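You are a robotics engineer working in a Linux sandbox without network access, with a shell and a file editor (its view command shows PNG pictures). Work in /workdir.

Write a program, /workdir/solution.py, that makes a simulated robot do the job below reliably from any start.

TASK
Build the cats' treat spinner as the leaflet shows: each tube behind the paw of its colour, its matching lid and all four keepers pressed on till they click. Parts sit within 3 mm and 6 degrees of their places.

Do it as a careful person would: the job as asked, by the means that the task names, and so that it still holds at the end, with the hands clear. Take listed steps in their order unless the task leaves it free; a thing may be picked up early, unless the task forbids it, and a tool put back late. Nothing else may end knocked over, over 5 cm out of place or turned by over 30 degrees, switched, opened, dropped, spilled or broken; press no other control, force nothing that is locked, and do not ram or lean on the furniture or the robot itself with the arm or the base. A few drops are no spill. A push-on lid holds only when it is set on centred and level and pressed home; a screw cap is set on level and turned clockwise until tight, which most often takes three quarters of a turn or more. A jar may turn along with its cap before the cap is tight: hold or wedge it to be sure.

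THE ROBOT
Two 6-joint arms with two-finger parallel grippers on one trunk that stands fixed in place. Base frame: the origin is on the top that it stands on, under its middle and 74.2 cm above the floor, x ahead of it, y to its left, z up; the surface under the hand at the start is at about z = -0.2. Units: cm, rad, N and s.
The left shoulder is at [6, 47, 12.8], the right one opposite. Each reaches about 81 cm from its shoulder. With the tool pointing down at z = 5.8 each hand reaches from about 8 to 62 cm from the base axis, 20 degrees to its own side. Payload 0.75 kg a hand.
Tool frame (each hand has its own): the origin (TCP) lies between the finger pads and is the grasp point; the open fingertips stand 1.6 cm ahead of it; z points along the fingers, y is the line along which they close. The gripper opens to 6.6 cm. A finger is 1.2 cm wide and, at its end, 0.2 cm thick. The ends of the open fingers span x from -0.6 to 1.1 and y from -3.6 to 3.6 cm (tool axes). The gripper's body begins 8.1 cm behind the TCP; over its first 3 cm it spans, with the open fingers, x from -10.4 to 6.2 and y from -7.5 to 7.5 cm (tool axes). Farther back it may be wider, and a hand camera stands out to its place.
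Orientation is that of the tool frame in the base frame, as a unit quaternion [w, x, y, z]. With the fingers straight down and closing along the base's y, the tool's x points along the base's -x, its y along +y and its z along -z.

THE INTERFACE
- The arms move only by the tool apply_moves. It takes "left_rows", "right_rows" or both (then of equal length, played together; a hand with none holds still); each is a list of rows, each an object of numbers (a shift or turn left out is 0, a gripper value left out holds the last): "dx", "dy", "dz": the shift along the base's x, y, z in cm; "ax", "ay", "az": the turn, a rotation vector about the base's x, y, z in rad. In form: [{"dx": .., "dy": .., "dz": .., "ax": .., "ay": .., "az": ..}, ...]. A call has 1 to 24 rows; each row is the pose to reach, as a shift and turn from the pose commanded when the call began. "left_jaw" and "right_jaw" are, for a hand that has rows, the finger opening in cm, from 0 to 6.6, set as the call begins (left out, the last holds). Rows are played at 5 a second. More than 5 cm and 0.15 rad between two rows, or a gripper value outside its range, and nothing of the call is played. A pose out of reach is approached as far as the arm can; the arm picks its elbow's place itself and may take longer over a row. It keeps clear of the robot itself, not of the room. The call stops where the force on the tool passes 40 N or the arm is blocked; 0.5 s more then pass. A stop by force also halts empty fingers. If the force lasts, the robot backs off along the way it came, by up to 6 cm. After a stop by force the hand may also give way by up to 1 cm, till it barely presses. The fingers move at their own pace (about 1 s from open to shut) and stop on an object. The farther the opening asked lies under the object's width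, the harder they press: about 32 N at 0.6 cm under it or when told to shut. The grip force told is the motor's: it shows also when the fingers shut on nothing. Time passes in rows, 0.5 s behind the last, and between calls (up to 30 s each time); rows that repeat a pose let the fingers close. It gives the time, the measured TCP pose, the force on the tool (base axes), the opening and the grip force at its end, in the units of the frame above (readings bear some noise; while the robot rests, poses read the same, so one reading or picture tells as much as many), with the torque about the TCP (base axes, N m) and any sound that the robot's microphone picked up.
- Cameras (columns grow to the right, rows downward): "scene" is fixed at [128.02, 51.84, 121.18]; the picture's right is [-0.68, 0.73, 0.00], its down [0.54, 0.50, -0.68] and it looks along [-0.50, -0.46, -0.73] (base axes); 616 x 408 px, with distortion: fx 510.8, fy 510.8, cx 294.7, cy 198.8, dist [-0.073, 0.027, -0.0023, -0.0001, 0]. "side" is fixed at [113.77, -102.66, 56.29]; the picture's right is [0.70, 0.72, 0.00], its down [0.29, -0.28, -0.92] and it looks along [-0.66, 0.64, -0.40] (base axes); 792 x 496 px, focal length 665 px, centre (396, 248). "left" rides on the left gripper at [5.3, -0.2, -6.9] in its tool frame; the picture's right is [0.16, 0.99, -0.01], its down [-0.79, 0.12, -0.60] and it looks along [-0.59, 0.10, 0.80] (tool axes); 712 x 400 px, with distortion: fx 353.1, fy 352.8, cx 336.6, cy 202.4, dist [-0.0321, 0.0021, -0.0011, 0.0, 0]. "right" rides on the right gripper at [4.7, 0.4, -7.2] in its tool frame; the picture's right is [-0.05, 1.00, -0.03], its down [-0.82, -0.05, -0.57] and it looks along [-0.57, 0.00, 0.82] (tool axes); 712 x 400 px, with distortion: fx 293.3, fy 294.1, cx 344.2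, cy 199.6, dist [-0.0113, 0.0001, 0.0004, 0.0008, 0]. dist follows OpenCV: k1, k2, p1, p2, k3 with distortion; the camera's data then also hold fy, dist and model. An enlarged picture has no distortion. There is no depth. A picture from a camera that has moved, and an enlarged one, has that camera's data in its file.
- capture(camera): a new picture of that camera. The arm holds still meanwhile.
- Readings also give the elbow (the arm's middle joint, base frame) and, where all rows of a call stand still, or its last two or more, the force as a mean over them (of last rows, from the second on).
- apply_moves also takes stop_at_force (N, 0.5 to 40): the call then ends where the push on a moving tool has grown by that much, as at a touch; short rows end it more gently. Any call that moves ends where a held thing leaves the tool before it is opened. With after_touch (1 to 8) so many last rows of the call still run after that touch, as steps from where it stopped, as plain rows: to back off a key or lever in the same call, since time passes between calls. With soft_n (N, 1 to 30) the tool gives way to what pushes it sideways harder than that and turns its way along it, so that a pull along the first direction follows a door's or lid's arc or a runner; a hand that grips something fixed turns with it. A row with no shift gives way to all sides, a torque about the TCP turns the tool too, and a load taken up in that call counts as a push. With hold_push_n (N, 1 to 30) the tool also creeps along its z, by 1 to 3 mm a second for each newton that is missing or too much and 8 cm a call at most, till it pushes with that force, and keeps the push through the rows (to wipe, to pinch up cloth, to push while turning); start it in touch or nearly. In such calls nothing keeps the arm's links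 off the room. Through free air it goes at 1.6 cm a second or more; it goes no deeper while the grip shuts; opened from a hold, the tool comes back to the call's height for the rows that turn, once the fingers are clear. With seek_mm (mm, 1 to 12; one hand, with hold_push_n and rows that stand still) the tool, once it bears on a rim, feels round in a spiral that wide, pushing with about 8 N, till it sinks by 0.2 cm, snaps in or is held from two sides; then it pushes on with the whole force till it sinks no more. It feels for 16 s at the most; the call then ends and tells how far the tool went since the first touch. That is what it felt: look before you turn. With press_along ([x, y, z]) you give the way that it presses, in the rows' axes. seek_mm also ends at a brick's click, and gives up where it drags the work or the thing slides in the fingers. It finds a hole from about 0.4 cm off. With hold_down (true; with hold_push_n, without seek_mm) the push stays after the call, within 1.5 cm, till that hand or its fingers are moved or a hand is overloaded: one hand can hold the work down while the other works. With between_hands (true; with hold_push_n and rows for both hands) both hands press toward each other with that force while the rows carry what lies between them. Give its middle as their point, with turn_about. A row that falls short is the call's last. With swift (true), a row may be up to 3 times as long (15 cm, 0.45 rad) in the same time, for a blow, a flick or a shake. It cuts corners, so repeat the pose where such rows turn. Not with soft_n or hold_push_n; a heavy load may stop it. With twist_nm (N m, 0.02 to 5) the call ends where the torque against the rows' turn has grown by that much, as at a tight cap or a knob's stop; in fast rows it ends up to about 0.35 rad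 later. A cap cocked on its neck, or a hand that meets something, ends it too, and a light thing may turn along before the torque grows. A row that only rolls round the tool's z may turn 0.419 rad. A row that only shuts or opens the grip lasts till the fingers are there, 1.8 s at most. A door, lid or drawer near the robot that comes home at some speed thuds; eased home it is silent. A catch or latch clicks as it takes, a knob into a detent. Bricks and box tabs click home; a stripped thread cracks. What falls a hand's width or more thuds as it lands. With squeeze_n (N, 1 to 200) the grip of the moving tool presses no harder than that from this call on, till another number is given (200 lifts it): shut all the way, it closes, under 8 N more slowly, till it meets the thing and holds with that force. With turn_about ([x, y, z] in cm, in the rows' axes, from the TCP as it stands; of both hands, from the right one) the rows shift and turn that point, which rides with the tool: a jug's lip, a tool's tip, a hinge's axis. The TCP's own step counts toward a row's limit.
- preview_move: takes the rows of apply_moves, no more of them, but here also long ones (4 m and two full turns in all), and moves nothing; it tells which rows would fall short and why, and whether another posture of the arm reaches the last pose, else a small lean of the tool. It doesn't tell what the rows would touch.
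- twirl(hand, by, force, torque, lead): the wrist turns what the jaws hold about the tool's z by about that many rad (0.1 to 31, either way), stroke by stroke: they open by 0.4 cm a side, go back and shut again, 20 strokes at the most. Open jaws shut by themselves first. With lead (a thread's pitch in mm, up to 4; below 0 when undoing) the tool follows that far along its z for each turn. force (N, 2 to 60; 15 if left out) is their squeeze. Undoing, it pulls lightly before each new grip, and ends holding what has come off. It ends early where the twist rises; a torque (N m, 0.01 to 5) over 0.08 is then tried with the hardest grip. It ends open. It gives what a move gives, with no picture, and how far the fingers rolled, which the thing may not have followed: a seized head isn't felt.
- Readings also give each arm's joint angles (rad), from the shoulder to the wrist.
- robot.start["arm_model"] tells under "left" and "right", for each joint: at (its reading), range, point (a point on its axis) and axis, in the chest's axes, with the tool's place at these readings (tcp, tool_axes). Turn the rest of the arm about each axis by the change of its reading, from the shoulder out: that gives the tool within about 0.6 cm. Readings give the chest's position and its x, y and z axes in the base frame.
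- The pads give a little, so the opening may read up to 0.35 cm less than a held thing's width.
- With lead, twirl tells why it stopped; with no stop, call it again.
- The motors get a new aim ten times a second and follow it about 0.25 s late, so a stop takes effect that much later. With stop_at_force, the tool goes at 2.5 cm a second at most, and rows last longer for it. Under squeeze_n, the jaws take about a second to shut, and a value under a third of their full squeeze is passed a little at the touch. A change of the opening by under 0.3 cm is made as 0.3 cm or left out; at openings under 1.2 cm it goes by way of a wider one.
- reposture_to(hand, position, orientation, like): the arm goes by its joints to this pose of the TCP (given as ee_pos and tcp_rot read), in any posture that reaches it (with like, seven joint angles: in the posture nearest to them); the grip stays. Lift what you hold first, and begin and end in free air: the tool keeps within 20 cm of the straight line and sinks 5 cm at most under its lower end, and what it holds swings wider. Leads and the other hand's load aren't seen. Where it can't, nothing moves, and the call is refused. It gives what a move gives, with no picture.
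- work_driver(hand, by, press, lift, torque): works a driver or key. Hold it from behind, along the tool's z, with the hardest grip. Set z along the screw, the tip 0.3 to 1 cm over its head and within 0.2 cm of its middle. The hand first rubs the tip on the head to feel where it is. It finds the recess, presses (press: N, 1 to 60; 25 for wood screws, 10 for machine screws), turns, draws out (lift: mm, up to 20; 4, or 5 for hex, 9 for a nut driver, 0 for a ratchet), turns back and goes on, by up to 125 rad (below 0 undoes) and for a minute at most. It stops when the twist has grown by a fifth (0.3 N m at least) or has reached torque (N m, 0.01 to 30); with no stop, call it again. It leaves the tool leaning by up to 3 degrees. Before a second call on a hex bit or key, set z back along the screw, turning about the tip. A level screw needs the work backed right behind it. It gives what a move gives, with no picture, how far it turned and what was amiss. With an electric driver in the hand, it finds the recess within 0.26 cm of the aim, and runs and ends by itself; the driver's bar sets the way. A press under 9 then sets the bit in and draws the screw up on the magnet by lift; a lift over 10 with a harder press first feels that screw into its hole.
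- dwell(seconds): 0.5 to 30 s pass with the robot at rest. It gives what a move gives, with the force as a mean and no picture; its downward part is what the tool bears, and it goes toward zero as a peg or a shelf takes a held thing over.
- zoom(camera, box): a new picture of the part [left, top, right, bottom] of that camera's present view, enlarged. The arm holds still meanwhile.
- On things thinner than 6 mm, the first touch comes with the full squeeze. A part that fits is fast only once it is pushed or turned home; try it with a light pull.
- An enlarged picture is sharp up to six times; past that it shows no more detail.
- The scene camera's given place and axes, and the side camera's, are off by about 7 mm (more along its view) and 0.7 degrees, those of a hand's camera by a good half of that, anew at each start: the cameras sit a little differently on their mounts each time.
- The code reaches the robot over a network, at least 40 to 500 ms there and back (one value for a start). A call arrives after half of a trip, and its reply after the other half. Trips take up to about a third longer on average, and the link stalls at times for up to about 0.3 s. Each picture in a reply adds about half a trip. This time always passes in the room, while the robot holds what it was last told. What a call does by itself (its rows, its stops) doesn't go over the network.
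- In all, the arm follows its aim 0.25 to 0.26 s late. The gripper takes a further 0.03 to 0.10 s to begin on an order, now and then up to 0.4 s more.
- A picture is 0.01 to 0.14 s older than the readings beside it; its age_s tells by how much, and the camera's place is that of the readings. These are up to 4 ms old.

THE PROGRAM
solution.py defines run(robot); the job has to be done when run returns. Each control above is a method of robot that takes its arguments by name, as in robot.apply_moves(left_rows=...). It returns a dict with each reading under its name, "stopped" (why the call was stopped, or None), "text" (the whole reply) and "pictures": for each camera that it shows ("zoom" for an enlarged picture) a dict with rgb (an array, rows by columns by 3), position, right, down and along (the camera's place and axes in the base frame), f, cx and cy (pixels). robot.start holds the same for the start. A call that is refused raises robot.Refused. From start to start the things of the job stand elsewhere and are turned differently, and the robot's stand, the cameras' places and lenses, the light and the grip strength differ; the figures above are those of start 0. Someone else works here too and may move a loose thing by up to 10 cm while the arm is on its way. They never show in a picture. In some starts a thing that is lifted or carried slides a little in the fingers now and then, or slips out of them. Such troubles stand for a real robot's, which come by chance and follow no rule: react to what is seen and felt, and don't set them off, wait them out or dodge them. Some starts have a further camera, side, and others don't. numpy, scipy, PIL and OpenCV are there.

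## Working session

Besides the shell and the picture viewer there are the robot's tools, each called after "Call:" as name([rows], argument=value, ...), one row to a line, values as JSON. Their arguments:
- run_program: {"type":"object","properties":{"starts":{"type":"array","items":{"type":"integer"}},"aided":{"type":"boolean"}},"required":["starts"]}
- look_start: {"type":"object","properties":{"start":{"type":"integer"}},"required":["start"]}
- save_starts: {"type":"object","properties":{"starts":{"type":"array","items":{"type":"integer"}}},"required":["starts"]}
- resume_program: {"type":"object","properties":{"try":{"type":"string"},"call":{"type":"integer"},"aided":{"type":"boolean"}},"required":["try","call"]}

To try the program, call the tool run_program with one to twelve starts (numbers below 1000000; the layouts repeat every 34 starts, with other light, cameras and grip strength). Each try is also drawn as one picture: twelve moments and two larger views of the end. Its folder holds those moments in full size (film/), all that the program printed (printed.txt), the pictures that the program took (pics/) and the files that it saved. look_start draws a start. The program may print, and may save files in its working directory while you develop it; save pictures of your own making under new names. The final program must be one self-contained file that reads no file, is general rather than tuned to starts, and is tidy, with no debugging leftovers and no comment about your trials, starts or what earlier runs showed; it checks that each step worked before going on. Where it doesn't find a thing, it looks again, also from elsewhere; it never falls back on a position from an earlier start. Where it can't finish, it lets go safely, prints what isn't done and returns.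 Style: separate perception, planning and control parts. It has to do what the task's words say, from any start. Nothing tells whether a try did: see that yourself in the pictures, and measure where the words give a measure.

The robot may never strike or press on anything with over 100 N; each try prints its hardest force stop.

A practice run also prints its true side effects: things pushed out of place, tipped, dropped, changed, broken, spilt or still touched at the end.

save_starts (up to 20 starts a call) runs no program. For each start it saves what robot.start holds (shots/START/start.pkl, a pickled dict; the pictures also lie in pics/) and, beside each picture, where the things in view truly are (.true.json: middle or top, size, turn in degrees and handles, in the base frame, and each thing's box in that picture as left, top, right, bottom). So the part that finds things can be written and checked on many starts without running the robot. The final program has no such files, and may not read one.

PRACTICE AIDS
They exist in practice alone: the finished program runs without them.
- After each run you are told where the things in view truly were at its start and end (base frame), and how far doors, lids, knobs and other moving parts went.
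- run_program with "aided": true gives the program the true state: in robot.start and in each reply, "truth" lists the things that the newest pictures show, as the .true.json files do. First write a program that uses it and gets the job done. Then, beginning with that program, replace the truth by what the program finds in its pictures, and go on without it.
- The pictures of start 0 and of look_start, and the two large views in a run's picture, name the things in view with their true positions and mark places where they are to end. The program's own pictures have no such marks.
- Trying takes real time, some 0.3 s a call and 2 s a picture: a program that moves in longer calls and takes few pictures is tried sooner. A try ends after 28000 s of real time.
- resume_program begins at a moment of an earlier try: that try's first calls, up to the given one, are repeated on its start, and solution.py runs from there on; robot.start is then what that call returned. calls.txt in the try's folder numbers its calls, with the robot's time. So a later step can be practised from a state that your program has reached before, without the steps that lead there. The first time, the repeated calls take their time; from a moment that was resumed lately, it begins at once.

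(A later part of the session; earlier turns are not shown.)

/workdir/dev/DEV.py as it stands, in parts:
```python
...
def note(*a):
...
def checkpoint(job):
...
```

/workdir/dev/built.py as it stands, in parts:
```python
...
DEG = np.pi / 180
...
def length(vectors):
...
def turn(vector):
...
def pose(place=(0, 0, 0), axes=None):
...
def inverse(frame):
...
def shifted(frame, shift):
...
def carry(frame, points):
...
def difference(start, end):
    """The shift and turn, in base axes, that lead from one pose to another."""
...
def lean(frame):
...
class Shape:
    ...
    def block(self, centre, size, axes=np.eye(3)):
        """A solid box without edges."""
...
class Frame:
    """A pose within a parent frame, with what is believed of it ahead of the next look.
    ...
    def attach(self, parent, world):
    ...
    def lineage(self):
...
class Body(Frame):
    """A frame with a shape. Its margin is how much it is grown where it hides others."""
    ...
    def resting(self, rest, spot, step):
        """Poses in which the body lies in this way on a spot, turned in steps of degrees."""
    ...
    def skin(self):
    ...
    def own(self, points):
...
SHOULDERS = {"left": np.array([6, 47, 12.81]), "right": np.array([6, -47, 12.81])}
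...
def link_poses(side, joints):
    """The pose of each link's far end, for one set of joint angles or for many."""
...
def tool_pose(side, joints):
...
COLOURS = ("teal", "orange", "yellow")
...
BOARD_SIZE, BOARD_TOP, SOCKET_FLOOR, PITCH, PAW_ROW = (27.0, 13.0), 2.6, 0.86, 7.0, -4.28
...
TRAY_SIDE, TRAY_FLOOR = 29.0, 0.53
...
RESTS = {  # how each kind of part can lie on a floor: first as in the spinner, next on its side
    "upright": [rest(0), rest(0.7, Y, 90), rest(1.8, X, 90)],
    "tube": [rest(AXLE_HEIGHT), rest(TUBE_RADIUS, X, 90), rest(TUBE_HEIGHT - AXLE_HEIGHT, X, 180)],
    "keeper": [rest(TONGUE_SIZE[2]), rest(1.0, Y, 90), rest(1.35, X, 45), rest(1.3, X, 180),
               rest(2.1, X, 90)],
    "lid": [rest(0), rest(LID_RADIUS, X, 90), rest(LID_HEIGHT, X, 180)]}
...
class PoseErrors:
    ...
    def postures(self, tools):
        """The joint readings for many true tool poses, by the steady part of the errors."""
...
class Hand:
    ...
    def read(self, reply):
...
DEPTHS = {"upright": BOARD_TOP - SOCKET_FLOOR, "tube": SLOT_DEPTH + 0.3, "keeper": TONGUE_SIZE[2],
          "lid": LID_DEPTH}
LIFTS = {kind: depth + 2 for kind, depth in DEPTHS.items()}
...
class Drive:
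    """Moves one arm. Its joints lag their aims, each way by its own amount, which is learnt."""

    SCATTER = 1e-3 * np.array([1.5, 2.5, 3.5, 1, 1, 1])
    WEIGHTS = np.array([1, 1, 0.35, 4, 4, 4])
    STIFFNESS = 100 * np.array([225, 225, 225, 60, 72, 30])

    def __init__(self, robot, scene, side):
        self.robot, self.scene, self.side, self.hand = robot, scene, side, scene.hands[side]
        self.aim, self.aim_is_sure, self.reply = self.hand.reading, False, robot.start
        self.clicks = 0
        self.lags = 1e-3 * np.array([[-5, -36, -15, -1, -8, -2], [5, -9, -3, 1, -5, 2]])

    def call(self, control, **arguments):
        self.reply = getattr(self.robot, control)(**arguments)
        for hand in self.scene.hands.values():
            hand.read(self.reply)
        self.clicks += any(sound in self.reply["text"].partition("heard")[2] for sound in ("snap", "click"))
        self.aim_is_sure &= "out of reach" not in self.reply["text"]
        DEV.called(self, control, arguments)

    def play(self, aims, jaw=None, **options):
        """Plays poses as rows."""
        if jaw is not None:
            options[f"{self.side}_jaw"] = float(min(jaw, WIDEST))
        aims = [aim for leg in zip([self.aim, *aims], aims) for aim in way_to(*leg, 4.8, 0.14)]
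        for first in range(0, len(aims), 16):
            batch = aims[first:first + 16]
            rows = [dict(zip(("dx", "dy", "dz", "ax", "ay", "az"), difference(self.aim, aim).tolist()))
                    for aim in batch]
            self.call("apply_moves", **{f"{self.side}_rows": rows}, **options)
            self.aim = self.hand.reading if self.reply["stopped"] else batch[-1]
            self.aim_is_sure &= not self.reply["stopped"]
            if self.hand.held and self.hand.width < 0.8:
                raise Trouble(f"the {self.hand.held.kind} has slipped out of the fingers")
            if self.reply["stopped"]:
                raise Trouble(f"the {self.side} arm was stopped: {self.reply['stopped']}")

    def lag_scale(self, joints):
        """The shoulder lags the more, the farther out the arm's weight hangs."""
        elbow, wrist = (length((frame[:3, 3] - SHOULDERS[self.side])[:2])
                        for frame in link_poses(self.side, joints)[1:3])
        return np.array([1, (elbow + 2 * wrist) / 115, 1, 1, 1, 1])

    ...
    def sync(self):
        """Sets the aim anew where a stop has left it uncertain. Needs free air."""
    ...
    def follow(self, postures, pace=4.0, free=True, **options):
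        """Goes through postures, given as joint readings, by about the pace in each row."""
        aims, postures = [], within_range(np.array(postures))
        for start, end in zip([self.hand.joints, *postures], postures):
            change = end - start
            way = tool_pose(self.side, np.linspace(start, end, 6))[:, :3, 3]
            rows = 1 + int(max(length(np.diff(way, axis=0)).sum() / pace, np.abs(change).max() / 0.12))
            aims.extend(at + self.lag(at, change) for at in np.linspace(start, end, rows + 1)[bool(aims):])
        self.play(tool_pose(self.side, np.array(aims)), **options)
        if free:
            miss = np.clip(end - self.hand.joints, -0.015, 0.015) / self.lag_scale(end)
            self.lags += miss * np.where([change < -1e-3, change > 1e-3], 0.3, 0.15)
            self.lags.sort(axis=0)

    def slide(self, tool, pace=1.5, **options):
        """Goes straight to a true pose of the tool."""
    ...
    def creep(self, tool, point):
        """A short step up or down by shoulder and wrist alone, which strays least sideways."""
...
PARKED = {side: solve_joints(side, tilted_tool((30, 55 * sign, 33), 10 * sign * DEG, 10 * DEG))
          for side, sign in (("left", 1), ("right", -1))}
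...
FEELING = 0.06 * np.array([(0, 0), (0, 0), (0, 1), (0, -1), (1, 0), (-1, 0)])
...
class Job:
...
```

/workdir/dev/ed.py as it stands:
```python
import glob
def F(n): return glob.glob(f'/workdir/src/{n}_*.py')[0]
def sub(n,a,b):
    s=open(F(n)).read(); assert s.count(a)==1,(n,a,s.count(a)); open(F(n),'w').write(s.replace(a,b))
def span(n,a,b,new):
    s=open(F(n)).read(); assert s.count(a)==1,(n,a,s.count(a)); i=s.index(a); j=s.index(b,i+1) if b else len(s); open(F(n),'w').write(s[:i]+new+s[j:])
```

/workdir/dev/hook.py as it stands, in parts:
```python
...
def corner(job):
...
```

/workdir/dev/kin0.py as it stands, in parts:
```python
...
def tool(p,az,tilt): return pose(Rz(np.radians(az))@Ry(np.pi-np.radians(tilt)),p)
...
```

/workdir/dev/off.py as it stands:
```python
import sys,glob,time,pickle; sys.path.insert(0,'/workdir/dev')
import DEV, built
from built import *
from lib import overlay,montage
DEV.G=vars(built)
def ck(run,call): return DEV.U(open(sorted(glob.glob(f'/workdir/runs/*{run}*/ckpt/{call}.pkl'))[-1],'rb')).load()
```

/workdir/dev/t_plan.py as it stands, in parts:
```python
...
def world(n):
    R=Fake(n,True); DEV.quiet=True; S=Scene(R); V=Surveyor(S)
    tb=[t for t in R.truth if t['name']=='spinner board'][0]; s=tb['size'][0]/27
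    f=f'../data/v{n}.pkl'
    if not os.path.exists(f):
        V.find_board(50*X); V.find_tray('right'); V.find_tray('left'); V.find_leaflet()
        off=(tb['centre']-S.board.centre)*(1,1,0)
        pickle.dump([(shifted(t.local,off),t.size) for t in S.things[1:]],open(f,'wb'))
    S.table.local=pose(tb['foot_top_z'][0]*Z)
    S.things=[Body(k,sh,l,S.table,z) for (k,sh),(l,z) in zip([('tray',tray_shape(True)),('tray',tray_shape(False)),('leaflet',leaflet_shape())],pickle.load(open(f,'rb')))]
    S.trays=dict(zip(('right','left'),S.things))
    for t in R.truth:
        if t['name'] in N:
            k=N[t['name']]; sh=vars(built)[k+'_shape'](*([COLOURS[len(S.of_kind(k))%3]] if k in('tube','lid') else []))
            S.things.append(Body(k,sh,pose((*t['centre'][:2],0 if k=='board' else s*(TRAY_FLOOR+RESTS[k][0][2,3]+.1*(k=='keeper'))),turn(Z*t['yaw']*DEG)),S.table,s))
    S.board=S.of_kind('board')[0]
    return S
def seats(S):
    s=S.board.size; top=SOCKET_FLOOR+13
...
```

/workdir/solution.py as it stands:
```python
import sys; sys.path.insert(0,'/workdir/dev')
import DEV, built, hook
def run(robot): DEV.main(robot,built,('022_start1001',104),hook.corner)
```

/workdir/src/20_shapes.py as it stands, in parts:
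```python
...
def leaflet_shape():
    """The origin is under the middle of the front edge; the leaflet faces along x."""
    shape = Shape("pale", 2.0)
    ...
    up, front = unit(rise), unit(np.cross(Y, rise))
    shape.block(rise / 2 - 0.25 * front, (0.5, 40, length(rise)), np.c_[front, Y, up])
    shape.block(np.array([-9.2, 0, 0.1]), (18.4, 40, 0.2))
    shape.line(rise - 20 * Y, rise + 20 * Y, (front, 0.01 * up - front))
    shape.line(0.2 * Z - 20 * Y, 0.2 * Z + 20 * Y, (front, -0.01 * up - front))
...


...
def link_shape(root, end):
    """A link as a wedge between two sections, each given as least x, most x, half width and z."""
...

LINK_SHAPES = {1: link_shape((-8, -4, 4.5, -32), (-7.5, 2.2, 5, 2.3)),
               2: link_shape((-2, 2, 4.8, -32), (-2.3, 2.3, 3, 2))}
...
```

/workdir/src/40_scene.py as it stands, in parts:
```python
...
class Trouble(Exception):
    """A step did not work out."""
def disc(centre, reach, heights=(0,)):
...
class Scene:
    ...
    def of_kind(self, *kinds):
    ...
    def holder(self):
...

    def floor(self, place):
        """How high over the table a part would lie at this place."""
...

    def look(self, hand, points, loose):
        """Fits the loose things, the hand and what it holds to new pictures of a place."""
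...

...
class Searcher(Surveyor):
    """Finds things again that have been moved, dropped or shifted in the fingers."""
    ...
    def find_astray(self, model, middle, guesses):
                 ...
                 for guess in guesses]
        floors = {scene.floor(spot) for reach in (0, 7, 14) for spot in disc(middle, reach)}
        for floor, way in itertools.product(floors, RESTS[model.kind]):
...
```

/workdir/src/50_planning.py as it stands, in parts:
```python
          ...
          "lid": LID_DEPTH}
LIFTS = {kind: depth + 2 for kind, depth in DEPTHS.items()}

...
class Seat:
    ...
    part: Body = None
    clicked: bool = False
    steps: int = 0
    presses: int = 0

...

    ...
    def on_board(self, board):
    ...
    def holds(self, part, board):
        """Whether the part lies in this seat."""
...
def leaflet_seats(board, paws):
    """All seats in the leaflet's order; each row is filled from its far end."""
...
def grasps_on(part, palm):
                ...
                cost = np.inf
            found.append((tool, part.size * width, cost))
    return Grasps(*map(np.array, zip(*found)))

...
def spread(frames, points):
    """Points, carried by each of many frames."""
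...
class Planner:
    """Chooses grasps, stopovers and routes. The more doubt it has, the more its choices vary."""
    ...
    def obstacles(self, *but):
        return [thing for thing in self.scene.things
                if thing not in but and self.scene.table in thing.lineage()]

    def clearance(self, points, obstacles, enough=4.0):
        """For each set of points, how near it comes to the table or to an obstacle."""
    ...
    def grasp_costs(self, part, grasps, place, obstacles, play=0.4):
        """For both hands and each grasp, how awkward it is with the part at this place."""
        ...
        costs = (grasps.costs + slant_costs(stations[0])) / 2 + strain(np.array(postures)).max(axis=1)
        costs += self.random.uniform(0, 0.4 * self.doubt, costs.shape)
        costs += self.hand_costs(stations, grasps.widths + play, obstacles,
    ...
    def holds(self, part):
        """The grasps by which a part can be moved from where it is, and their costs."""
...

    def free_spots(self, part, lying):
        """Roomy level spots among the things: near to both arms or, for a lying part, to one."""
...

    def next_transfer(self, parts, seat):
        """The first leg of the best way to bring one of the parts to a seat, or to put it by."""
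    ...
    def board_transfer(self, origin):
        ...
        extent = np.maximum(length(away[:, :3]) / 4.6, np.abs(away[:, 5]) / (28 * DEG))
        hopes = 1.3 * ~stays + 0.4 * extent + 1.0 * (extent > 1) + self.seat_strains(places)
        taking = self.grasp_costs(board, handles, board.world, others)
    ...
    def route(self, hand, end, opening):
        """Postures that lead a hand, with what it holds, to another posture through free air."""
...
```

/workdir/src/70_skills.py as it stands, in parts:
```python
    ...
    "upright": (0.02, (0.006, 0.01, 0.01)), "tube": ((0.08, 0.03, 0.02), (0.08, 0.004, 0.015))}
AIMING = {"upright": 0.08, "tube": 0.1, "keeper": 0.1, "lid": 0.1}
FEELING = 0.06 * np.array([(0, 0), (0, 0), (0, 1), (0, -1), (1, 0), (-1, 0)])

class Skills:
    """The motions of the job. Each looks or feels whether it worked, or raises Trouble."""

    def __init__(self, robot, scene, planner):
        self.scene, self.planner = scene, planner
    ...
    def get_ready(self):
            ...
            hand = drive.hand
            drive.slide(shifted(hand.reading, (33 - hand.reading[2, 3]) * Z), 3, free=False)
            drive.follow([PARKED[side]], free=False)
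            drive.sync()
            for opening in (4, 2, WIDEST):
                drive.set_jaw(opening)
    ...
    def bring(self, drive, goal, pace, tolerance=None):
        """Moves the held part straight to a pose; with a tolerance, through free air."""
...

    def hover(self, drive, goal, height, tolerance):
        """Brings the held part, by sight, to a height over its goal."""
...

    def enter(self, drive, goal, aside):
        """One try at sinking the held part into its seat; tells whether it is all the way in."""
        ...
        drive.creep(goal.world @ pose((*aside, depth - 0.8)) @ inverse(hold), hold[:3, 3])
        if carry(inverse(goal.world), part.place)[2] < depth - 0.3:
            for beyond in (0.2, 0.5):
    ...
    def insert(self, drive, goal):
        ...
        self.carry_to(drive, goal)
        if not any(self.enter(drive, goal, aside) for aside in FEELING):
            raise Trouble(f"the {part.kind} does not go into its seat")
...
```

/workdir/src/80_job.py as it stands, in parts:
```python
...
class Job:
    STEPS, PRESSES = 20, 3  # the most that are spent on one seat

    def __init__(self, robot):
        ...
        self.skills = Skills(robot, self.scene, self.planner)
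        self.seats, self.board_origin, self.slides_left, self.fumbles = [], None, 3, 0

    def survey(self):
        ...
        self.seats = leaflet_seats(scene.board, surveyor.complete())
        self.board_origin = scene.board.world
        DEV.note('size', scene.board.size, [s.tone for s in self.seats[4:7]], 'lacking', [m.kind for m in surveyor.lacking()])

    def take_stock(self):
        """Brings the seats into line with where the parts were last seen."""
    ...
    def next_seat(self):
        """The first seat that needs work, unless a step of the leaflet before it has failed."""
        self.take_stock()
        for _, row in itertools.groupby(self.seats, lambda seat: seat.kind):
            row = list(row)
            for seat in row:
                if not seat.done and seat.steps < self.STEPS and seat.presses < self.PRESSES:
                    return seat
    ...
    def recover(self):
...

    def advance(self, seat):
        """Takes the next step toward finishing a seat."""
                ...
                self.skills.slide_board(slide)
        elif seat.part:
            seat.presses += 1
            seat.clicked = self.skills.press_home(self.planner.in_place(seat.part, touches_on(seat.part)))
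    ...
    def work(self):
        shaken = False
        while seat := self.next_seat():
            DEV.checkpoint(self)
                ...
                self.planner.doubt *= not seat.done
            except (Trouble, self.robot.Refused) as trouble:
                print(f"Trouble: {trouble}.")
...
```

```bash
cd /workdir/dev; python3 - <<'E'
from ed import *
sub(20,'''    shape.block(rise / 2 - 0.25 * front, (0.5, 40, length(rise)), np.c_[front, Y, up])
    shape.block(np.array([-9.2, 0, 0.1]), (18.4, 40, 0.2))
''','''    shape.hull([corner + 20 * out for corner in (0 * X, rise, -18.4 * X) for out in (Y, -Y)])
''')
sub(20,'''LINK_SHAPES = {''','''TRUNK = Body("trunk", link_shape((-10, 10, 12, 0), (-10, 10, 12, 70)))
LINK_SHAPES = {''')
sub(50,'''        return [thing for thing in self.scene.things
                if thing not in but and self.scene.table in thing.lineage()]''','''        return [TRUNK] + [thing for thing in self.scene.things
                          if thing not in but and self.scene.table in thing.lineage()]''')
span(50,'    def free_spots(self','    def next_transfer','''    def free_spots(self, part, wishes):
        """For each wish, a roomy level spot among the things: near to one arm or to both."""
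        scene, obstacles = self.scene, self.obstacles(part)
        hull = ConvexHull(np.vstack([thing.skin()[:, :2] for thing in obstacles])).equations
        spots = np.array(list(itertools.product(range(27, 66), range(-60, 60), [0.0])))
        spots = spots[np.all(spots[:, :2] @ hull[:, :2].T + hull[:, 2] < -2, axis=1)]
        spots[:, 2] = scene.table.place[2] + scene.floor(spots)
        reaches = {side: length(spots - shoulder) for side, shoulder in SHOULDERS.items()}
        level = np.ptp(scene.floor(spots[:, None] + disc(Z, 2.3)), axis=1) < 0.1
        cramp = np.where(level & (np.minimum(*reaches.values()) > 30), 0, np.inf)
        for radius, cost in ((0.8, np.inf), (2, np.inf), (3.1, 20), (3.8, 3), (4.6, 2), (6, 1), (7.5, 1)):
            ring = spots[:, None] + disc(Z, radius, (0.5, 4, 8))
            cramp[self.clearance(ring, obstacles, 1) < 0.4] += cost
        strains = {side: 0.02 * (reach - 47) ** 2 for side, reach in reaches.items()}
        strains["both"], chosen = np.maximum(*reaches.values()), []
        for wish in wishes:
            if np.isfinite(cramp.min()):
                chosen.append(spots[np.argmin(cramp + strains[wish])])
                cramp[length(spots - chosen[-1]) < 4.5] = np.inf
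        return chosen

    def stopovers(self, part, wishes=None):
        """Poses in which a part can be put down and taken anew."""
        lying = lean(part.world) > 25 * DEG
        wishes = wishes or (["both", *SHOULDERS] * 2 if lying else ["both"] * 8)
        places = np.array([place for spot in self.free_spots(part, wishes)
                           for way in RESTS[part.kind][:1 + lying]
                           for place in part.resting(way, spot, 45)]).reshape(-1, 4, 4)
        skins = spread(places, part.size * part.shape.skin) + 0.5 * Z
        return places[self.clearance(skins, self.obstacles(part), 1) > 0.35]

    @contextlib.contextmanager
    def imagining(self, seats):
        """Within it, the scene is as it will be once these seats are filled."""
        scene, parts = self.scene, {}
        for seat in seats:
            for part in list(filter(seat.takes, scene.loose_parts))[:not seat.part]:
                parts[part] = part.local
                part.parent, part.local = scene.board, seat.on_board(scene.board)
        try:
            yield
        finally:
            for part, local in parts.items():
                part.parent, part.local = scene.table, local

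    def depot(self, part, seat, earlier):
        """Where to lay a part ready now, if the spinner will later bar its way between the arms."""
        goal, grasps = self.scene.board.world @ seat.on_board(self.scene.board), self.grasps(part)
        with self.imagining(earlier), contextlib.suppress(Trouble):
            if self.next_transfer([part], goal).cost - self.holds(part)[1].min() < BEARABLE[part.kind]:
                return None
        places = self.stopovers(part, ["right"] * 10)
        costs = [self.grasp_costs(part, grasps, place, self.obstacles(part)).min() for place in places]
        with self.imagining(earlier):
            costs = [cost + self.grasp_costs(part, grasps, place, self.obstacles(part)).min()
                     for cost, place in zip(costs, places)]
        DEV.note('depot', np.min(costs), places[np.argmin(costs)][:3, 3])
        return places[np.argmin(costs)] if np.isfinite(costs).any() else None

''')
sub(50,'LIFTS = {kind','BEARABLE = {"tube": 3.5, "lid": 2.3}  # the most that the way to a seat should cost\nLIFTS = {kind')
sub(50,'found.append((tool, part.size * width, cost))','found.append((tool, part.size * width, cost + 0.8 * (tilt < 0)))')
sub(50,'0.4 * self.doubt','0.3 * min(self.doubt, 4)')
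sub(50,'hopes = 1.3 * ~stays','hopes = 0.7 * ~stays')
span(40,'    def floor(self','    def look(','''    def floor(self, places):
        """How high over the table a part would lie at these places."""
        heights = np.zeros(np.shape(places)[:-1])
        for thing in self.of_kind("board", "tray"):
            over = np.all(np.abs(thing.own(places)[..., :2]) < thing.shape.high[:2], axis=-1)
            heights[over] = thing.size * (BOARD_TOP if thing is self.board else TRAY_FLOOR)
        return heights

''')
sub(40,'floors = {scene.floor(spot) for reach in (0, 7, 14) for spot in disc(middle, reach)}','floors = np.unique(scene.floor([disc(middle, reach) for reach in (0, 7, 14)]))')
# drive
sub(60,'''        self.lags = 1e-3 * np.array([[-5, -36, -15, -1, -8, -2], [5, -9, -3, 1, -5, 2]])
''','''        self.lags = self.USUAL_LAGS.copy()
''')
sub(60,'''    SCATTER =''','''    USUAL_LAGS = 1e-3 * np.array([[-5, -33, -18, -3, -5, -3], [4, -8, -3, 1, -1, 3]])
    SCATTER =''')
sub(60,'            self.lags.sort(axis=0)\n','            self.lags = np.clip(np.sort(self.lags, axis=0), self.USUAL_LAGS - 0.015, self.USUAL_LAGS + 0.015)\n')
sub(60,'''        self.aim_is_sure &= "out of reach" not in self.reply["text"]
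''','')
span(60,'            self.aim = self.hand.reading if','    def lag_scale','''            hitch = self.reply["stopped"] or "out of reach" in self.reply["text"]
            self.aim = self.hand.reading if hitch else batch[-1]
            self.aim_is_sure &= not hitch
            if self.hand.held and self.hand.width < 0.8:
                raise Trouble(f"the {self.hand.held.kind} has slipped out of the fingers")
            if hitch:
                raise Trouble(f"the {self.side} arm did not get to the end of its way")

''')
# skills
sub(70,'''            drive.slide(shifted(hand.reading, (33 - hand.reading[2, 3]) * Z), 3, free=False)
            drive.follow([PARKED[side]], free=False)
            drive.sync()
''','''            raised = hand.joints - (0, max(33 - hand.reading[2, 3], 0) / 42, 0, 0, 0, 0)
            with contextlib.suppress(Trouble):
                drive.follow([raised, PARKED[side]], free=False)
            drive.sync()
''')
span(70,'    def enter(self','        if carry(inverse(goal.world), part.place)[2] < depth - 0.3','''    def corner(self, drive, mouth, way):
        """Dips one corner of an upright into its socket, slides it home and rights it."""
        tipped = turn(np.cross(Z, way * (5, 2, 0) * DEG))
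        self.bring(drive, mouth @ pose(0.4 * Z - 0.38 * way, tipped), 0.7, 0.15)
        for ahead, down, axes in ((-0.38, 0.5, tipped), (0.17, 0.6, tipped), (0.05, 1.0, None)):
            self.bring(drive, mouth @ pose(ahead * way - down * Z, axes), 0.2)

    def enter(self, drive, goal, attempt):
        """One try at sinking the held part into its seat; tells whether it is all the way in."""
        hand, part = drive.hand, drive.hand.held
        depth = part.size * DEPTHS[part.kind]
        self.hover(drive, goal, depth + 0.4)
        mouth, hold = goal.world @ pose(depth * Z), inverse(hand.tool.world) @ part.world
        way = -np.sign(carry(inverse(mouth), SHOULDERS[drive.side])) * CORNERS[attempt]
        if part.kind == "upright":
            self.corner(drive, mouth, way)
        else:
            drive.creep(mouth @ pose(0.02 * attempt * way - 0.8 * Z) @ inverse(hold), hold[:3, 3])
''')
sub(70,'any(self.enter(drive, goal, aside) for aside in FEELING)','any(self.enter(drive, goal, attempt) for attempt in range(len(CORNERS)))')
span(70,'AIMING = {','\n\n\nclass Skills','CORNERS = np.array([(1, 1, 0), (1, 1, 0), (1, -1, 0), (-1, 1, 0), (-1, -1, 0)])')
sub(70,'def hover(self, drive, goal, height, tolerance):','def hover(self, drive, goal, height, tolerance=0.1):')
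# job
sub(80,'''    def advance(self, seat):''','''    def lay_ready(self, seat):
        """Brings the seat's part a stage nearer to its depot, if it needs one."""
        scene, planner = self.scene, self.planner
        part = scene.holder.held if scene.holder else next(filter(seat.takes, scene.loose_parts))
        if seat.depot is None:
            seat.depot = planner.depot(part, seat, self.seats[:self.seats.index(seat)])
        if seat.depot is None or length(part.place - seat.depot[:3, 3]) < 2 and not scene.holder:
            self.errands.remove(seat)
            return
        try:
            transfer = planner.next_transfer([part], seat.depot)
        except Trouble:
            self.errands.remove(seat)
            return
        if scene.holder:
            self.skills.set_down(self.skills.drives[transfer.side], Frame(transfer.goal))
        else:
            self.skills.pick(transfer)

    def advance(self, seat):''')
sub(80,'''        elif seat.part:
            seat.presses''','''        elif seat in self.errands:
            self.lay_ready(seat)
        elif seat.part:
            seat.presses''')
sub(80,'''        self.take_stock()
''','''        self.take_stock()
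        self.errands = [seat for seat in self.errands if seat.steps < self.STEPS // 2]
        if self.errands:
            return self.errands[0]
''')
sub(80,'STEPS, PRESSES = 20, 3','STEPS, PRESSES = 24, 3')
sub(80,'''        self.board_origin = scene.board.world
''','''        self.board_origin = scene.board.world
        self.errands = [seat for seat in self.seats if seat.kind in BEARABLE]
''')
sub(80,'self.seats, self.board_origin, self.slides_left, self.fumbles = [], None, 3, 0','self.seats, self.errands = [], []\n        self.board_origin, self.slides_left, self.fumbles = None, 3, 0')
sub(50,'''    clicked: bool = False
''','''    depot: np.ndarray = None
    clicked: bool = False
''')
span(80,'        shaken = False\n        while','            except (Trouble, self','''        shaken, last = False, None
        while seat := self.next_seat():
            DEV.checkpoint(self)
            if seat is not last:
                self.planner.doubt, last = 0, seat
            try:
                if shaken:
                    self.recover()
                else:
                    seat.steps += 1
                    self.advance(seat)
                shaken = False
''')
s=open('t_plan.py').read()
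s=s[:s.index('def seats(S)')]+'''class Sim:
    """skills that only plan their routes and teleport"""
    def __init__(s,S,P): s.S,s.P,s.out=S,P,[]; s.drives={k:type('D',(),dict(hand=h,side=k,clicks=0))() for k,h in S.hands.items()}; s.park()
    def put(s,h,j):
        h.joints=j; h.tool.local=tool_pose(h.side,j)
        for k,l in h.links.items(): l.local=link_poses(h.side,j)[k]
    def park(s,but=None):
        for k,h in s.S.hands.items():
            if h is not but:
                if but and length(h.joints-PARKED[k])>.2: s.P.route(h,PARKED[k],6.6)
                s.put(h,PARKED[k])
    def go(s,h,tool,w): s.park(h); j=h.errors.postures(tool); s.P.route(h,j,w); s.put(h,j)
    def slide_board(s,T): s.out.append('B'+T.side[0]+str((difference(s.S.board.world,T.goal)[[0,1,5]]*[1,1,57.3]).round(0).astype(int).tolist()).replace(' ','')); s.S.board.attach(s.S.table,T.goal)
    def pick(s,T):
        h=s.S.hands[T.side]; p=T.part; tool=p.world@T.grasp; s.go(h,tool@pose(-5*Z),6.6); h.tool.local=tool; p.attach(h.grip,p.world); h.held=p; h.width=T.width
        s.put(h,h.errors.postures(shifted(tool,LIFTS[p.kind]*Z))); t=np.arccos(-tool[2,2])/DEG
        if p.kind in BEARABLE or T.cost>1.8 or t>45: s.out.append(f"{p.kind[0]}{T.side[0].upper()}"+(f'{t:.0f}' if t>40 else '')+('' if T.final else '>')+(f':{T.cost:.0f}' if T.cost>3.3-1.5*T.final else ''))
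    def insert(s,d,goal): h=d.hand; s.tool=goal.world@inverse(h.held.world)@h.tool.world; s.go(h,shifted(s.tool,LIFTS[h.held.kind]*Z),h.width); h.tool.local=s.tool; d.clicks+=1
    def release(s,d,parent): h=d.hand; h.held.attach(parent,h.held.world); h.held=None; s.put(h,h.errors.postures(s.tool@pose(-5*Z)))
    def set_down(s,d,goal): s.insert(d,goal); s.release(d,s.S.table)
def simulate(S,n):
    J=Job.__new__(Job); P=Planner(S); K=Sim(S,P); t0=time.time(); seats=leaflet_seats(S.board,COLOURS)
    vars(J).update(scene=S,planner=P,skills=K,searcher=Searcher(S),seats=seats,errands=[x for x in seats if x.kind in BEARABLE],board_origin=S.board.world,slides_left=3,fumbles=0)
    while seat:=J.next_seat():
        seat.steps+=1
        try: J.advance(seat); P.doubt=0
        except Trouble as e:
            K.out.append('!!'+seat.kind[0]+('way' if 'way' in str(e) else 'plan')); P.doubt+=1; J.fumbles+=1
            if P.doubt>2: break
    print(n,' '.join(K.out),'' if all(x.done for x in seats) else 'FAILED',f'{time.time()-t0:.0f}s',flush=True)
if __name__=='__main__':
  for n in map(int,sys.argv[1:]): simulate(world(n),n)
'''
s=s.replace("sh=vars(built)[k+'_shape'](*([COLOURS[len(S.of_kind(k))%3]] if k in('tube','lid') else []))","sh=vars(built)[k+'_shape'](*([COLOURS[len(S.of_kind(k))%3]] if k in('tube','lid') else []))")
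open('t_plan.py','w').write(s)
E
python3 build.py dev; (timeout 570 python3 t_plan.py 15 0 3 5 8 13 > /tmp/p1 2>&1 & timeout 570 python3 t_plan.py 16 19 22 23 29 30 > /tmp/p2 2>&1; wait); cat /tmp/p1 /tmp/p2
```

```text
15 Br[-2,-2,-27] lL> lR lL>:3 lR tL> tR tL> tR tL42 lR lR lL42  110s
0 Br[-4,0,9] tL> tR lL>:3 lR uR> tL tL42 tR !!kplan !!kplan !!kplan FAILED 106s
3 Br[-8,-4,-36] lL42 lR> lL> lL> lL> lL> lL> lL> lL> lL> lL> lL> lL> lL> lL> lL> lL> FAILED 93s
16 Br[-2,-2,0] lL lL>:4 lR lR> lR> lR> lR> lR> lR> lR> lR> lR> lR> lR> lR> lR> lR> lR> lR> lR> !!uplan !!uplan !!uplan FAILED 98s
19 Br[-12,3,-54] tL42:2 tL tL lL42 lL lL  49s
22 Br[-12,6,0] tL> tR lL>:4 lR uR50:3 tL tL42 tR !!kplan !!kplan !!kplan FAILED 102s
23 Br[-3,0,0] lL>:4 lR tL tL tL42:2 lL lL lR  51s
29 lL42 lL uR> uR:2 tL42 tL> tR tL> tR kR> kR42:2 lL42 lR42:2 lR  140s
30 Br[-4,0,0] lL uR42:2 tL tL42 tL> tR lL lL42 lR  98s
```

```bash
cd /workdir; wc -l src/*; cat src/00_head* src/10_geometry* src/15_kin*
```

```text
    16 src/00_head.py
   262 src/10_geometry.py
    68 src/15_kinematics.py
   194 src/20_shapes.py
   277 src/30_vision.py
   154 src/35_robot_model.py
   398 src/40_scene.py
   477 src/50_planning.py
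   141 src/60_drive.py
   229 src/70_skills.py
   190 src/80_job.py
  2406 total
"""Builds the cats' treat spinner in the leaflet's order: uprights, tubes, keepers, lids.

Perception fits edge models of the parts to the pictures of all cameras. Planning picks
a hand, a grasp and a free way for each part. Control guides the part by sight until it
is over its seat, then feels it in and presses it home. Units are cm, rad, N and s.
"""
import contextlib
import copy
import itertools
from dataclasses import dataclass

import cv2
import numpy as np
from scipy.ndimage import gaussian_filter1d
from scipy.spatial import ConvexHull
from scipy.spatial.transform import Rotation
# ======================================================================================
# Geometry
# ======================================================================================

X, Y, Z = np.eye(3)
DEG = np.pi / 180


def unit(vectors):
    return vectors / np.maximum(np.linalg.norm(vectors, axis=-1, keepdims=True), 1e-9)


def length(vectors):
    return np.linalg.norm(vectors, axis=-1)


def dots(a, b):
    return np.sum(a * b, axis=-1)


def wrap(angle, period=2 * np.pi):
    return (angle + period / 2) % period - period / 2


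def ramp(value, zero, one):
    return np.clip((value - zero) / (one - zero), 0, 1)


def turn(vector):
    return cv2.Rodrigues(np.asarray(vector, float))[0]


def turn_vector(matrix):
    return Rotation.from_matrix(matrix).as_rotvec()


def pose(place=(0, 0, 0), axes=None):
    result = np.eye(4)
    result[:3, 3] = place
    if axes is not None:
        result[:3, :3] = axes
    return result


def inverse(frame):
    return pose(-frame[:3, :3].T @ frame[:3, 3], frame[:3, :3].T)


def shifted(frame, shift):
    return pose(frame[:3, 3] + shift, frame[:3, :3])


def carry(frame, points):
    return np.asarray(points) @ frame[:3, :3].T + frame[:3, 3]


def from_twist(twist):
    return pose(twist[:3], turn(twist[3:6]))


def to_twist(frame):
    return np.r_[frame[:3, 3], turn_vector(frame[:3, :3])]


def difference(start, end):
    """The shift and turn, in base axes, that lead from one pose to another."""
    return np.r_[end[:3, 3] - start[:3, 3], turn_vector(end[:3, :3] @ start[:3, :3].T)]


def moved(frame, step):
    return pose(frame[:3, 3] + step[:3], turn(step[3:]) @ frame[:3, :3])


def heading(vector):
    return np.arctan2(vector[1], vector[0])


def lean(frame):
    return np.arccos(np.clip(frame[2, 2], -1, 1))


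class Shape:
    """A rigid thing as convex solids and as short pieces of the edges that show on it.

    A piece of edge has a point, a direction, the normals of the two faces that meet in
    it, the radius with which it is rounded, its length, a weight and the thing's tone.
    """

    def __init__(self, tone, step):
        self.tone, self.step = tone, step
        self.pieces, self.solids, self.skin = [], [], []

    def piece(self, point, along, faces, size, radius=0.0, weight=1.0, tone=None):
        tone = TONES.index(tone or self.tone)
        self.pieces.append(np.r_[point, along, faces[0], faces[1], radius, size, weight, tone])

    def line(self, start, end, faces, step=None, **style):
        start, span = np.array(start, float), np.subtract(end, start)
        count = max(1, round(length(span) / (step or self.step)))
        for share in (np.arange(count) + 0.5) / count:
            self.piece(start + share * span, unit(span), faces, length(span) / count, **style)

    def ring(self, centre, axis, radius, hole=False, arc=(0, 2 * np.pi), **style):
        """The rim of a disc or of a hole that faces along the axis."""
        first = X if abs(axis[0]) < 0.5 else Y
        second = np.cross(np.abs(axis), first)
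        span = arc[1] - arc[0]
        count = max(round(span * radius / self.step), round(span * 1.6))
        for angle in arc[0] + span * (np.arange(count) + 0.5) / count:
            out = np.cos(angle) * first + np.sin(angle) * second
            self.piece(centre + radius * out, np.cross(axis, out), (axis, -out if hole else out),
                       span * radius / count, **style)

    def outline(self, centre, size, corner=0.0, kind="rim", up=Z, **style):
        """A level rectangle with round corners: a rim, the rim of a hole or a print."""
        centre, half = np.array(centre, float), np.r_[size, 0] / 2
        for out in (X, Y, -X, -Y):
            along = np.cross(Z, out)
            reach = along * (abs(along @ half) - corner)
            side = {"rim": out, "hole": -out, "print": 0.01 * out - up}[kind]
            self.line(centre + out * half - reach, centre + out * half + reach, (up, side), **style)
            if corner and kind == "rim" and "radius" not in style:
                arc = (heading(out), heading(out) + np.pi / 2)
                self.ring(centre + (out + along) * (half - corner), up, corner, arc=arc, **style)

    def block(self, centre, size, axes=np.eye(3)):
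        """A solid box without edges."""
        normals = np.r_[axes.T, -axes.T]
        self.solids.append(np.c_[normals, normals @ centre + np.tile(size, 2) / 2])
        grid = [np.linspace(-side / 2, side / 2, 2 + int(side / (3 * self.step))) for side in size]
        self.skin.extend(centre + axes @ point for point in itertools.product(*grid))

    def hull(self, corners):
        """A convex solid without edges."""
        hull = ConvexHull(corners)
        self.solids.append(np.unique(hull.equations.round(6), axis=0) * (1, 1, 1, -1))
        self.skin.extend(np.array(corners, float))

    def box(self, centre, size, radius=0.0, **style):
        self.block(centre, np.array(size) - 0.6 * radius)
        half = np.array(size) / 2 - radius
        for along, first, second in ((X, Y, Z), (Y, Z, X), (Z, X, Y)):
            for a, b in itertools.product((first, -first), (second, -second)):
                middle = centre + (a + b) * half
                self.line(middle - along * half, middle + along * half, (a, b),
                          radius=radius, **style)

    def cylinder(self, start, end, radius, rims=(True, True), **style):
        start, end = np.array(start, float), np.array(end, float)
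        axis = unit(end - start)
        first = X if abs(axis[0]) < 0.5 else Y
        round_about = np.array([turn(axis * k * np.pi / 6) @ first for k in range(12)])
        for k in range(0, 12, 3):
            self.line(start, end, (round_about[k], round_about[k - 3]), radius=radius, **style)
        for shown, centre, out in zip(rims, (start, end), (-axis, axis)):
            if shown:
                self.ring(centre, out, radius, **style)
        walls = np.c_[round_about, round_about @ start + 0.975 * radius]
        self.solids.append(np.r_[walls, [np.r_[axis, axis @ end], np.r_[-axis, -axis @ start]]])
        for centre in np.linspace(start, end, 2 + int(length(end - start) / 2)):
            self.skin.extend(centre + radius * round_about[::1 if radius > 1 else 3])

    def finish(self):
        self.pieces = np.array(self.pieces).reshape(-1, 16)
        self.first_planes = np.cumsum([0] + [len(solid) for solid in self.solids[:-1]])
        self.planes = np.vstack(self.solids)
        self.skin = np.array(self.skin)
        self.low, self.high = self.skin.min(axis=0), self.skin.max(axis=0)
        return self

    def distance(self, points):
        """A lower bound on how far the points lie outside the thing."""
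        gaps = points @ self.planes[:, :3].T - self.planes[:, 3]
        return np.maximum.reduceat(gaps, self.first_planes, axis=-1).min(axis=-1)

    def hides(self, points, eye, margin):
        """Which of the points the thing, grown by the margin, hides from the eye."""
        gaps = self.planes[:, 3] + margin - points @ self.planes[:, :3].T
        rates = (eye - points) @ self.planes[:, :3].T
        shares = gaps / np.where(np.abs(rates) < 1e-9, 1e-9, rates)
        enter = np.maximum.reduceat(np.where(rates < 0, shares, 0), self.first_planes, axis=1)
        leave = np.minimum.reduceat(np.where(rates < 0, 1, shares), self.first_planes, axis=1)
        return np.any(np.maximum(enter, 0) < np.minimum(leave, 1), axis=1)


class Frame:
    """A pose within a parent frame, with what is believed of it ahead of the next look.

    The belief is a mean and a covariance over shift, turn (own axes) and relative size.
    """

    def __init__(self, local=None, parent=None):
        self.parent, self.size = parent, 1.0
        self.believe(np.eye(4) if local is None else local, 0, 0)

    def believe(self, local, shift, twist, size=0.0):
        """Sets the pose; the spreads of its shift and turn are given in the parent's axes."""
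        self.local, self.mean, self.mean_size = local.copy(), local.copy(), self.size
        self.cov = np.zeros((7, 7))
        for first, spread in ((0, shift), (3, twist)):
            root = local[:3, :3].T * spread
            self.cov[first:first + 3, first:first + 3] = root @ root.T
        self.cov[6, 6] = size ** 2
        self.cov += 1e-12 * np.eye(7)
        self.fitted_cov = self.cov.copy()

    def attach(self, parent, world):
        self.parent = parent
        self.believe(inverse(parent.world) @ world, 0, 0)

    def nudge(self, step):
        self.local = self.local @ from_twist(step)
        self.size *= np.exp(step[6])

    def offset(self):
        return np.r_[to_twist(inverse(self.mean) @ self.local), np.log(self.size / self.mean_size)]

    def lineage(self):
        return [self] + (self.parent.lineage() if self.parent else [])

    @property
    def world(self):
        return self.parent.world @ self.local if self.parent else self.local

    @property
    def place(self):
        return self.world[:3, 3]


class Body(Frame):
    """A frame with a shape. Its margin is how much it is grown where it hides others."""

    def __init__(self, kind, shape, local=None, parent=None, size=1.0, margin=-0.04):
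        super().__init__(local, parent)
        self.kind, self.shape, self.margin = kind, shape, margin
        self.size = self.mean_size = size

    @property
    def centre(self):
        return carry(self.world, self.size * (self.shape.low + self.shape.high) / 2)

    def twin(self, local, size=None):
        return Body(self.kind, self.shape, local, self.parent, size or self.size)

    def resting(self, rest, spot, step):
        """Poses in which the body lies in this way on a spot, turned in steps of degrees."""
        local = pose(self.size * rest[:3, 3], rest[:3, :3])
        local[:2, 3] -= carry(local, self.size * (self.shape.low + self.shape.high) / 2)[:2]
        span = 360 / SYMMETRY[self.kind] if abs(rest[2, 2]) > 0.99 else 360
        return [pose(spot, turn(Z * angle * DEG)) @ local for angle in np.arange(0, span, step)]

    def skin(self):
        return carry(self.world, self.size * self.shape.skin)

    def own(self, points):
        return carry(inverse(self.world), points) / self.size

    def distance(self, points):
        return self.size * self.shape.distance(self.own(points))

    def hides(self, points, eye):
        return self.shape.hides(self.own(points), self.own(eye), self.margin)
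# ======================================================================================
# Kinematics
# ======================================================================================

SHOULDERS = {"left": np.array([6, 47, 12.81]), "right": np.array([6, -47, 12.81])}
WORK_CENTRE = 50 * X
READING_SIGNS = {"left": np.array([-1, 1, 1, -1, 1, -1]), "right": np.ones(6)}
LINKS = ((Z, 0 * Z), (Y, 5.955 * X + 30 * Z), (Y, 30 * Z), (Z, 0 * Z), (Y, 0 * Z), (Z, 19.977 * Z))
LEVERS = np.array([55, 55, 40, 20, 22, 12])
JOINT_RANGES = np.array([[-3.0, -1.75, 0.45, -3.0, 0.2, -3.0], [3.0, 1.21, 3.0, 3.0, 2.15, 3.0]])


def turns(axis, angles):
    cross, angles = np.cross(np.eye(3), axis), np.asarray(angles)[..., None, None]
    return np.eye(3) + np.sin(angles) * cross + (1 - np.cos(angles)) * (cross @ cross)


def link_poses(side, joints):
    """The pose of each link's far end, for one set of joint angles or for many."""
    frame, frames = pose(SHOULDERS[side]), []
    for (axis, span), angles in zip(LINKS, np.moveaxis(joints, -1, 0)):
        link = np.tile(np.eye(4), np.shape(angles) + (1, 1))
        link[..., :3, :3] = turns(axis, angles)
        frame = frame @ link @ pose(span)
        frames.append(frame)
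    return frames


def tool_pose(side, joints):
    return link_poses(side, joints)[-1]


def joint_rates(side, joints, point):
    """How a point of the hand shifts, and how the hand turns, with each joint."""
    frames = link_poses(side, joints)
    axes = np.array([frame[:3, :3] @ axis for frame, (axis, _) in zip(frames, LINKS)])
    pivots = np.array([carry(frame, -span) for frame, (_, span) in zip(frames, LINKS)])
    return np.c_[np.cross(axes, point - pivots), axes].T


def solve_joints(side, tools):
    """Joint angles for tool poses, with the elbow up; a pose too far off stretches the arm."""
    upper, fore, hand = (length(LINKS[k][1]) for k in (1, 2, 5))
    crook = np.arctan2(LINKS[1][1][0], LINKS[1][1][2])
    x, y, z = np.moveaxis(tools[..., :3, 3] - hand * tools[..., :3, 2] - SHOULDERS[side], -1, 0)
    cosine = (x * x + y * y + z * z - upper ** 2 - fore ** 2) / (2 * upper * fore)
    bend, waist = np.arccos(np.clip(cosine, -1, 1)), np.arctan2(y, x)
    pitch = (np.arctan2(np.hypot(x, y), z)
             - np.arctan2(fore * np.sin(bend), upper + fore * np.cos(bend)))
    wrist = turns(Y, -pitch - bend) @ turns(Z, -waist) @ tools[..., :3, :3]
    return np.stack([waist, pitch - crook, bend + crook,
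                     np.arctan2(wrist[..., 1, 2], wrist[..., 0, 2]),
                     np.arccos(np.clip(wrist[..., 2, 2], -1, 1)),
                     np.arctan2(wrist[..., 2, 1], -wrist[..., 2, 0])], axis=-1)


def joint_room(joints):
    """How far the joint that is nearest to an end of its range still is from it."""
    return np.minimum(joints - JOINT_RANGES[0], JOINT_RANGES[1] - joints).min(axis=-1)


def within_range(joints, room=0.0):
    return np.clip(joints, JOINT_RANGES[0] + room, JOINT_RANGES[1] - room)


def tilted_tool(place, azimuth, tilt):
    """A tool pose whose fingers point down and, by the tilt, toward the azimuth."""
    return pose(place, turns(Z, azimuth) @ turns(Y, np.pi - tilt))
```

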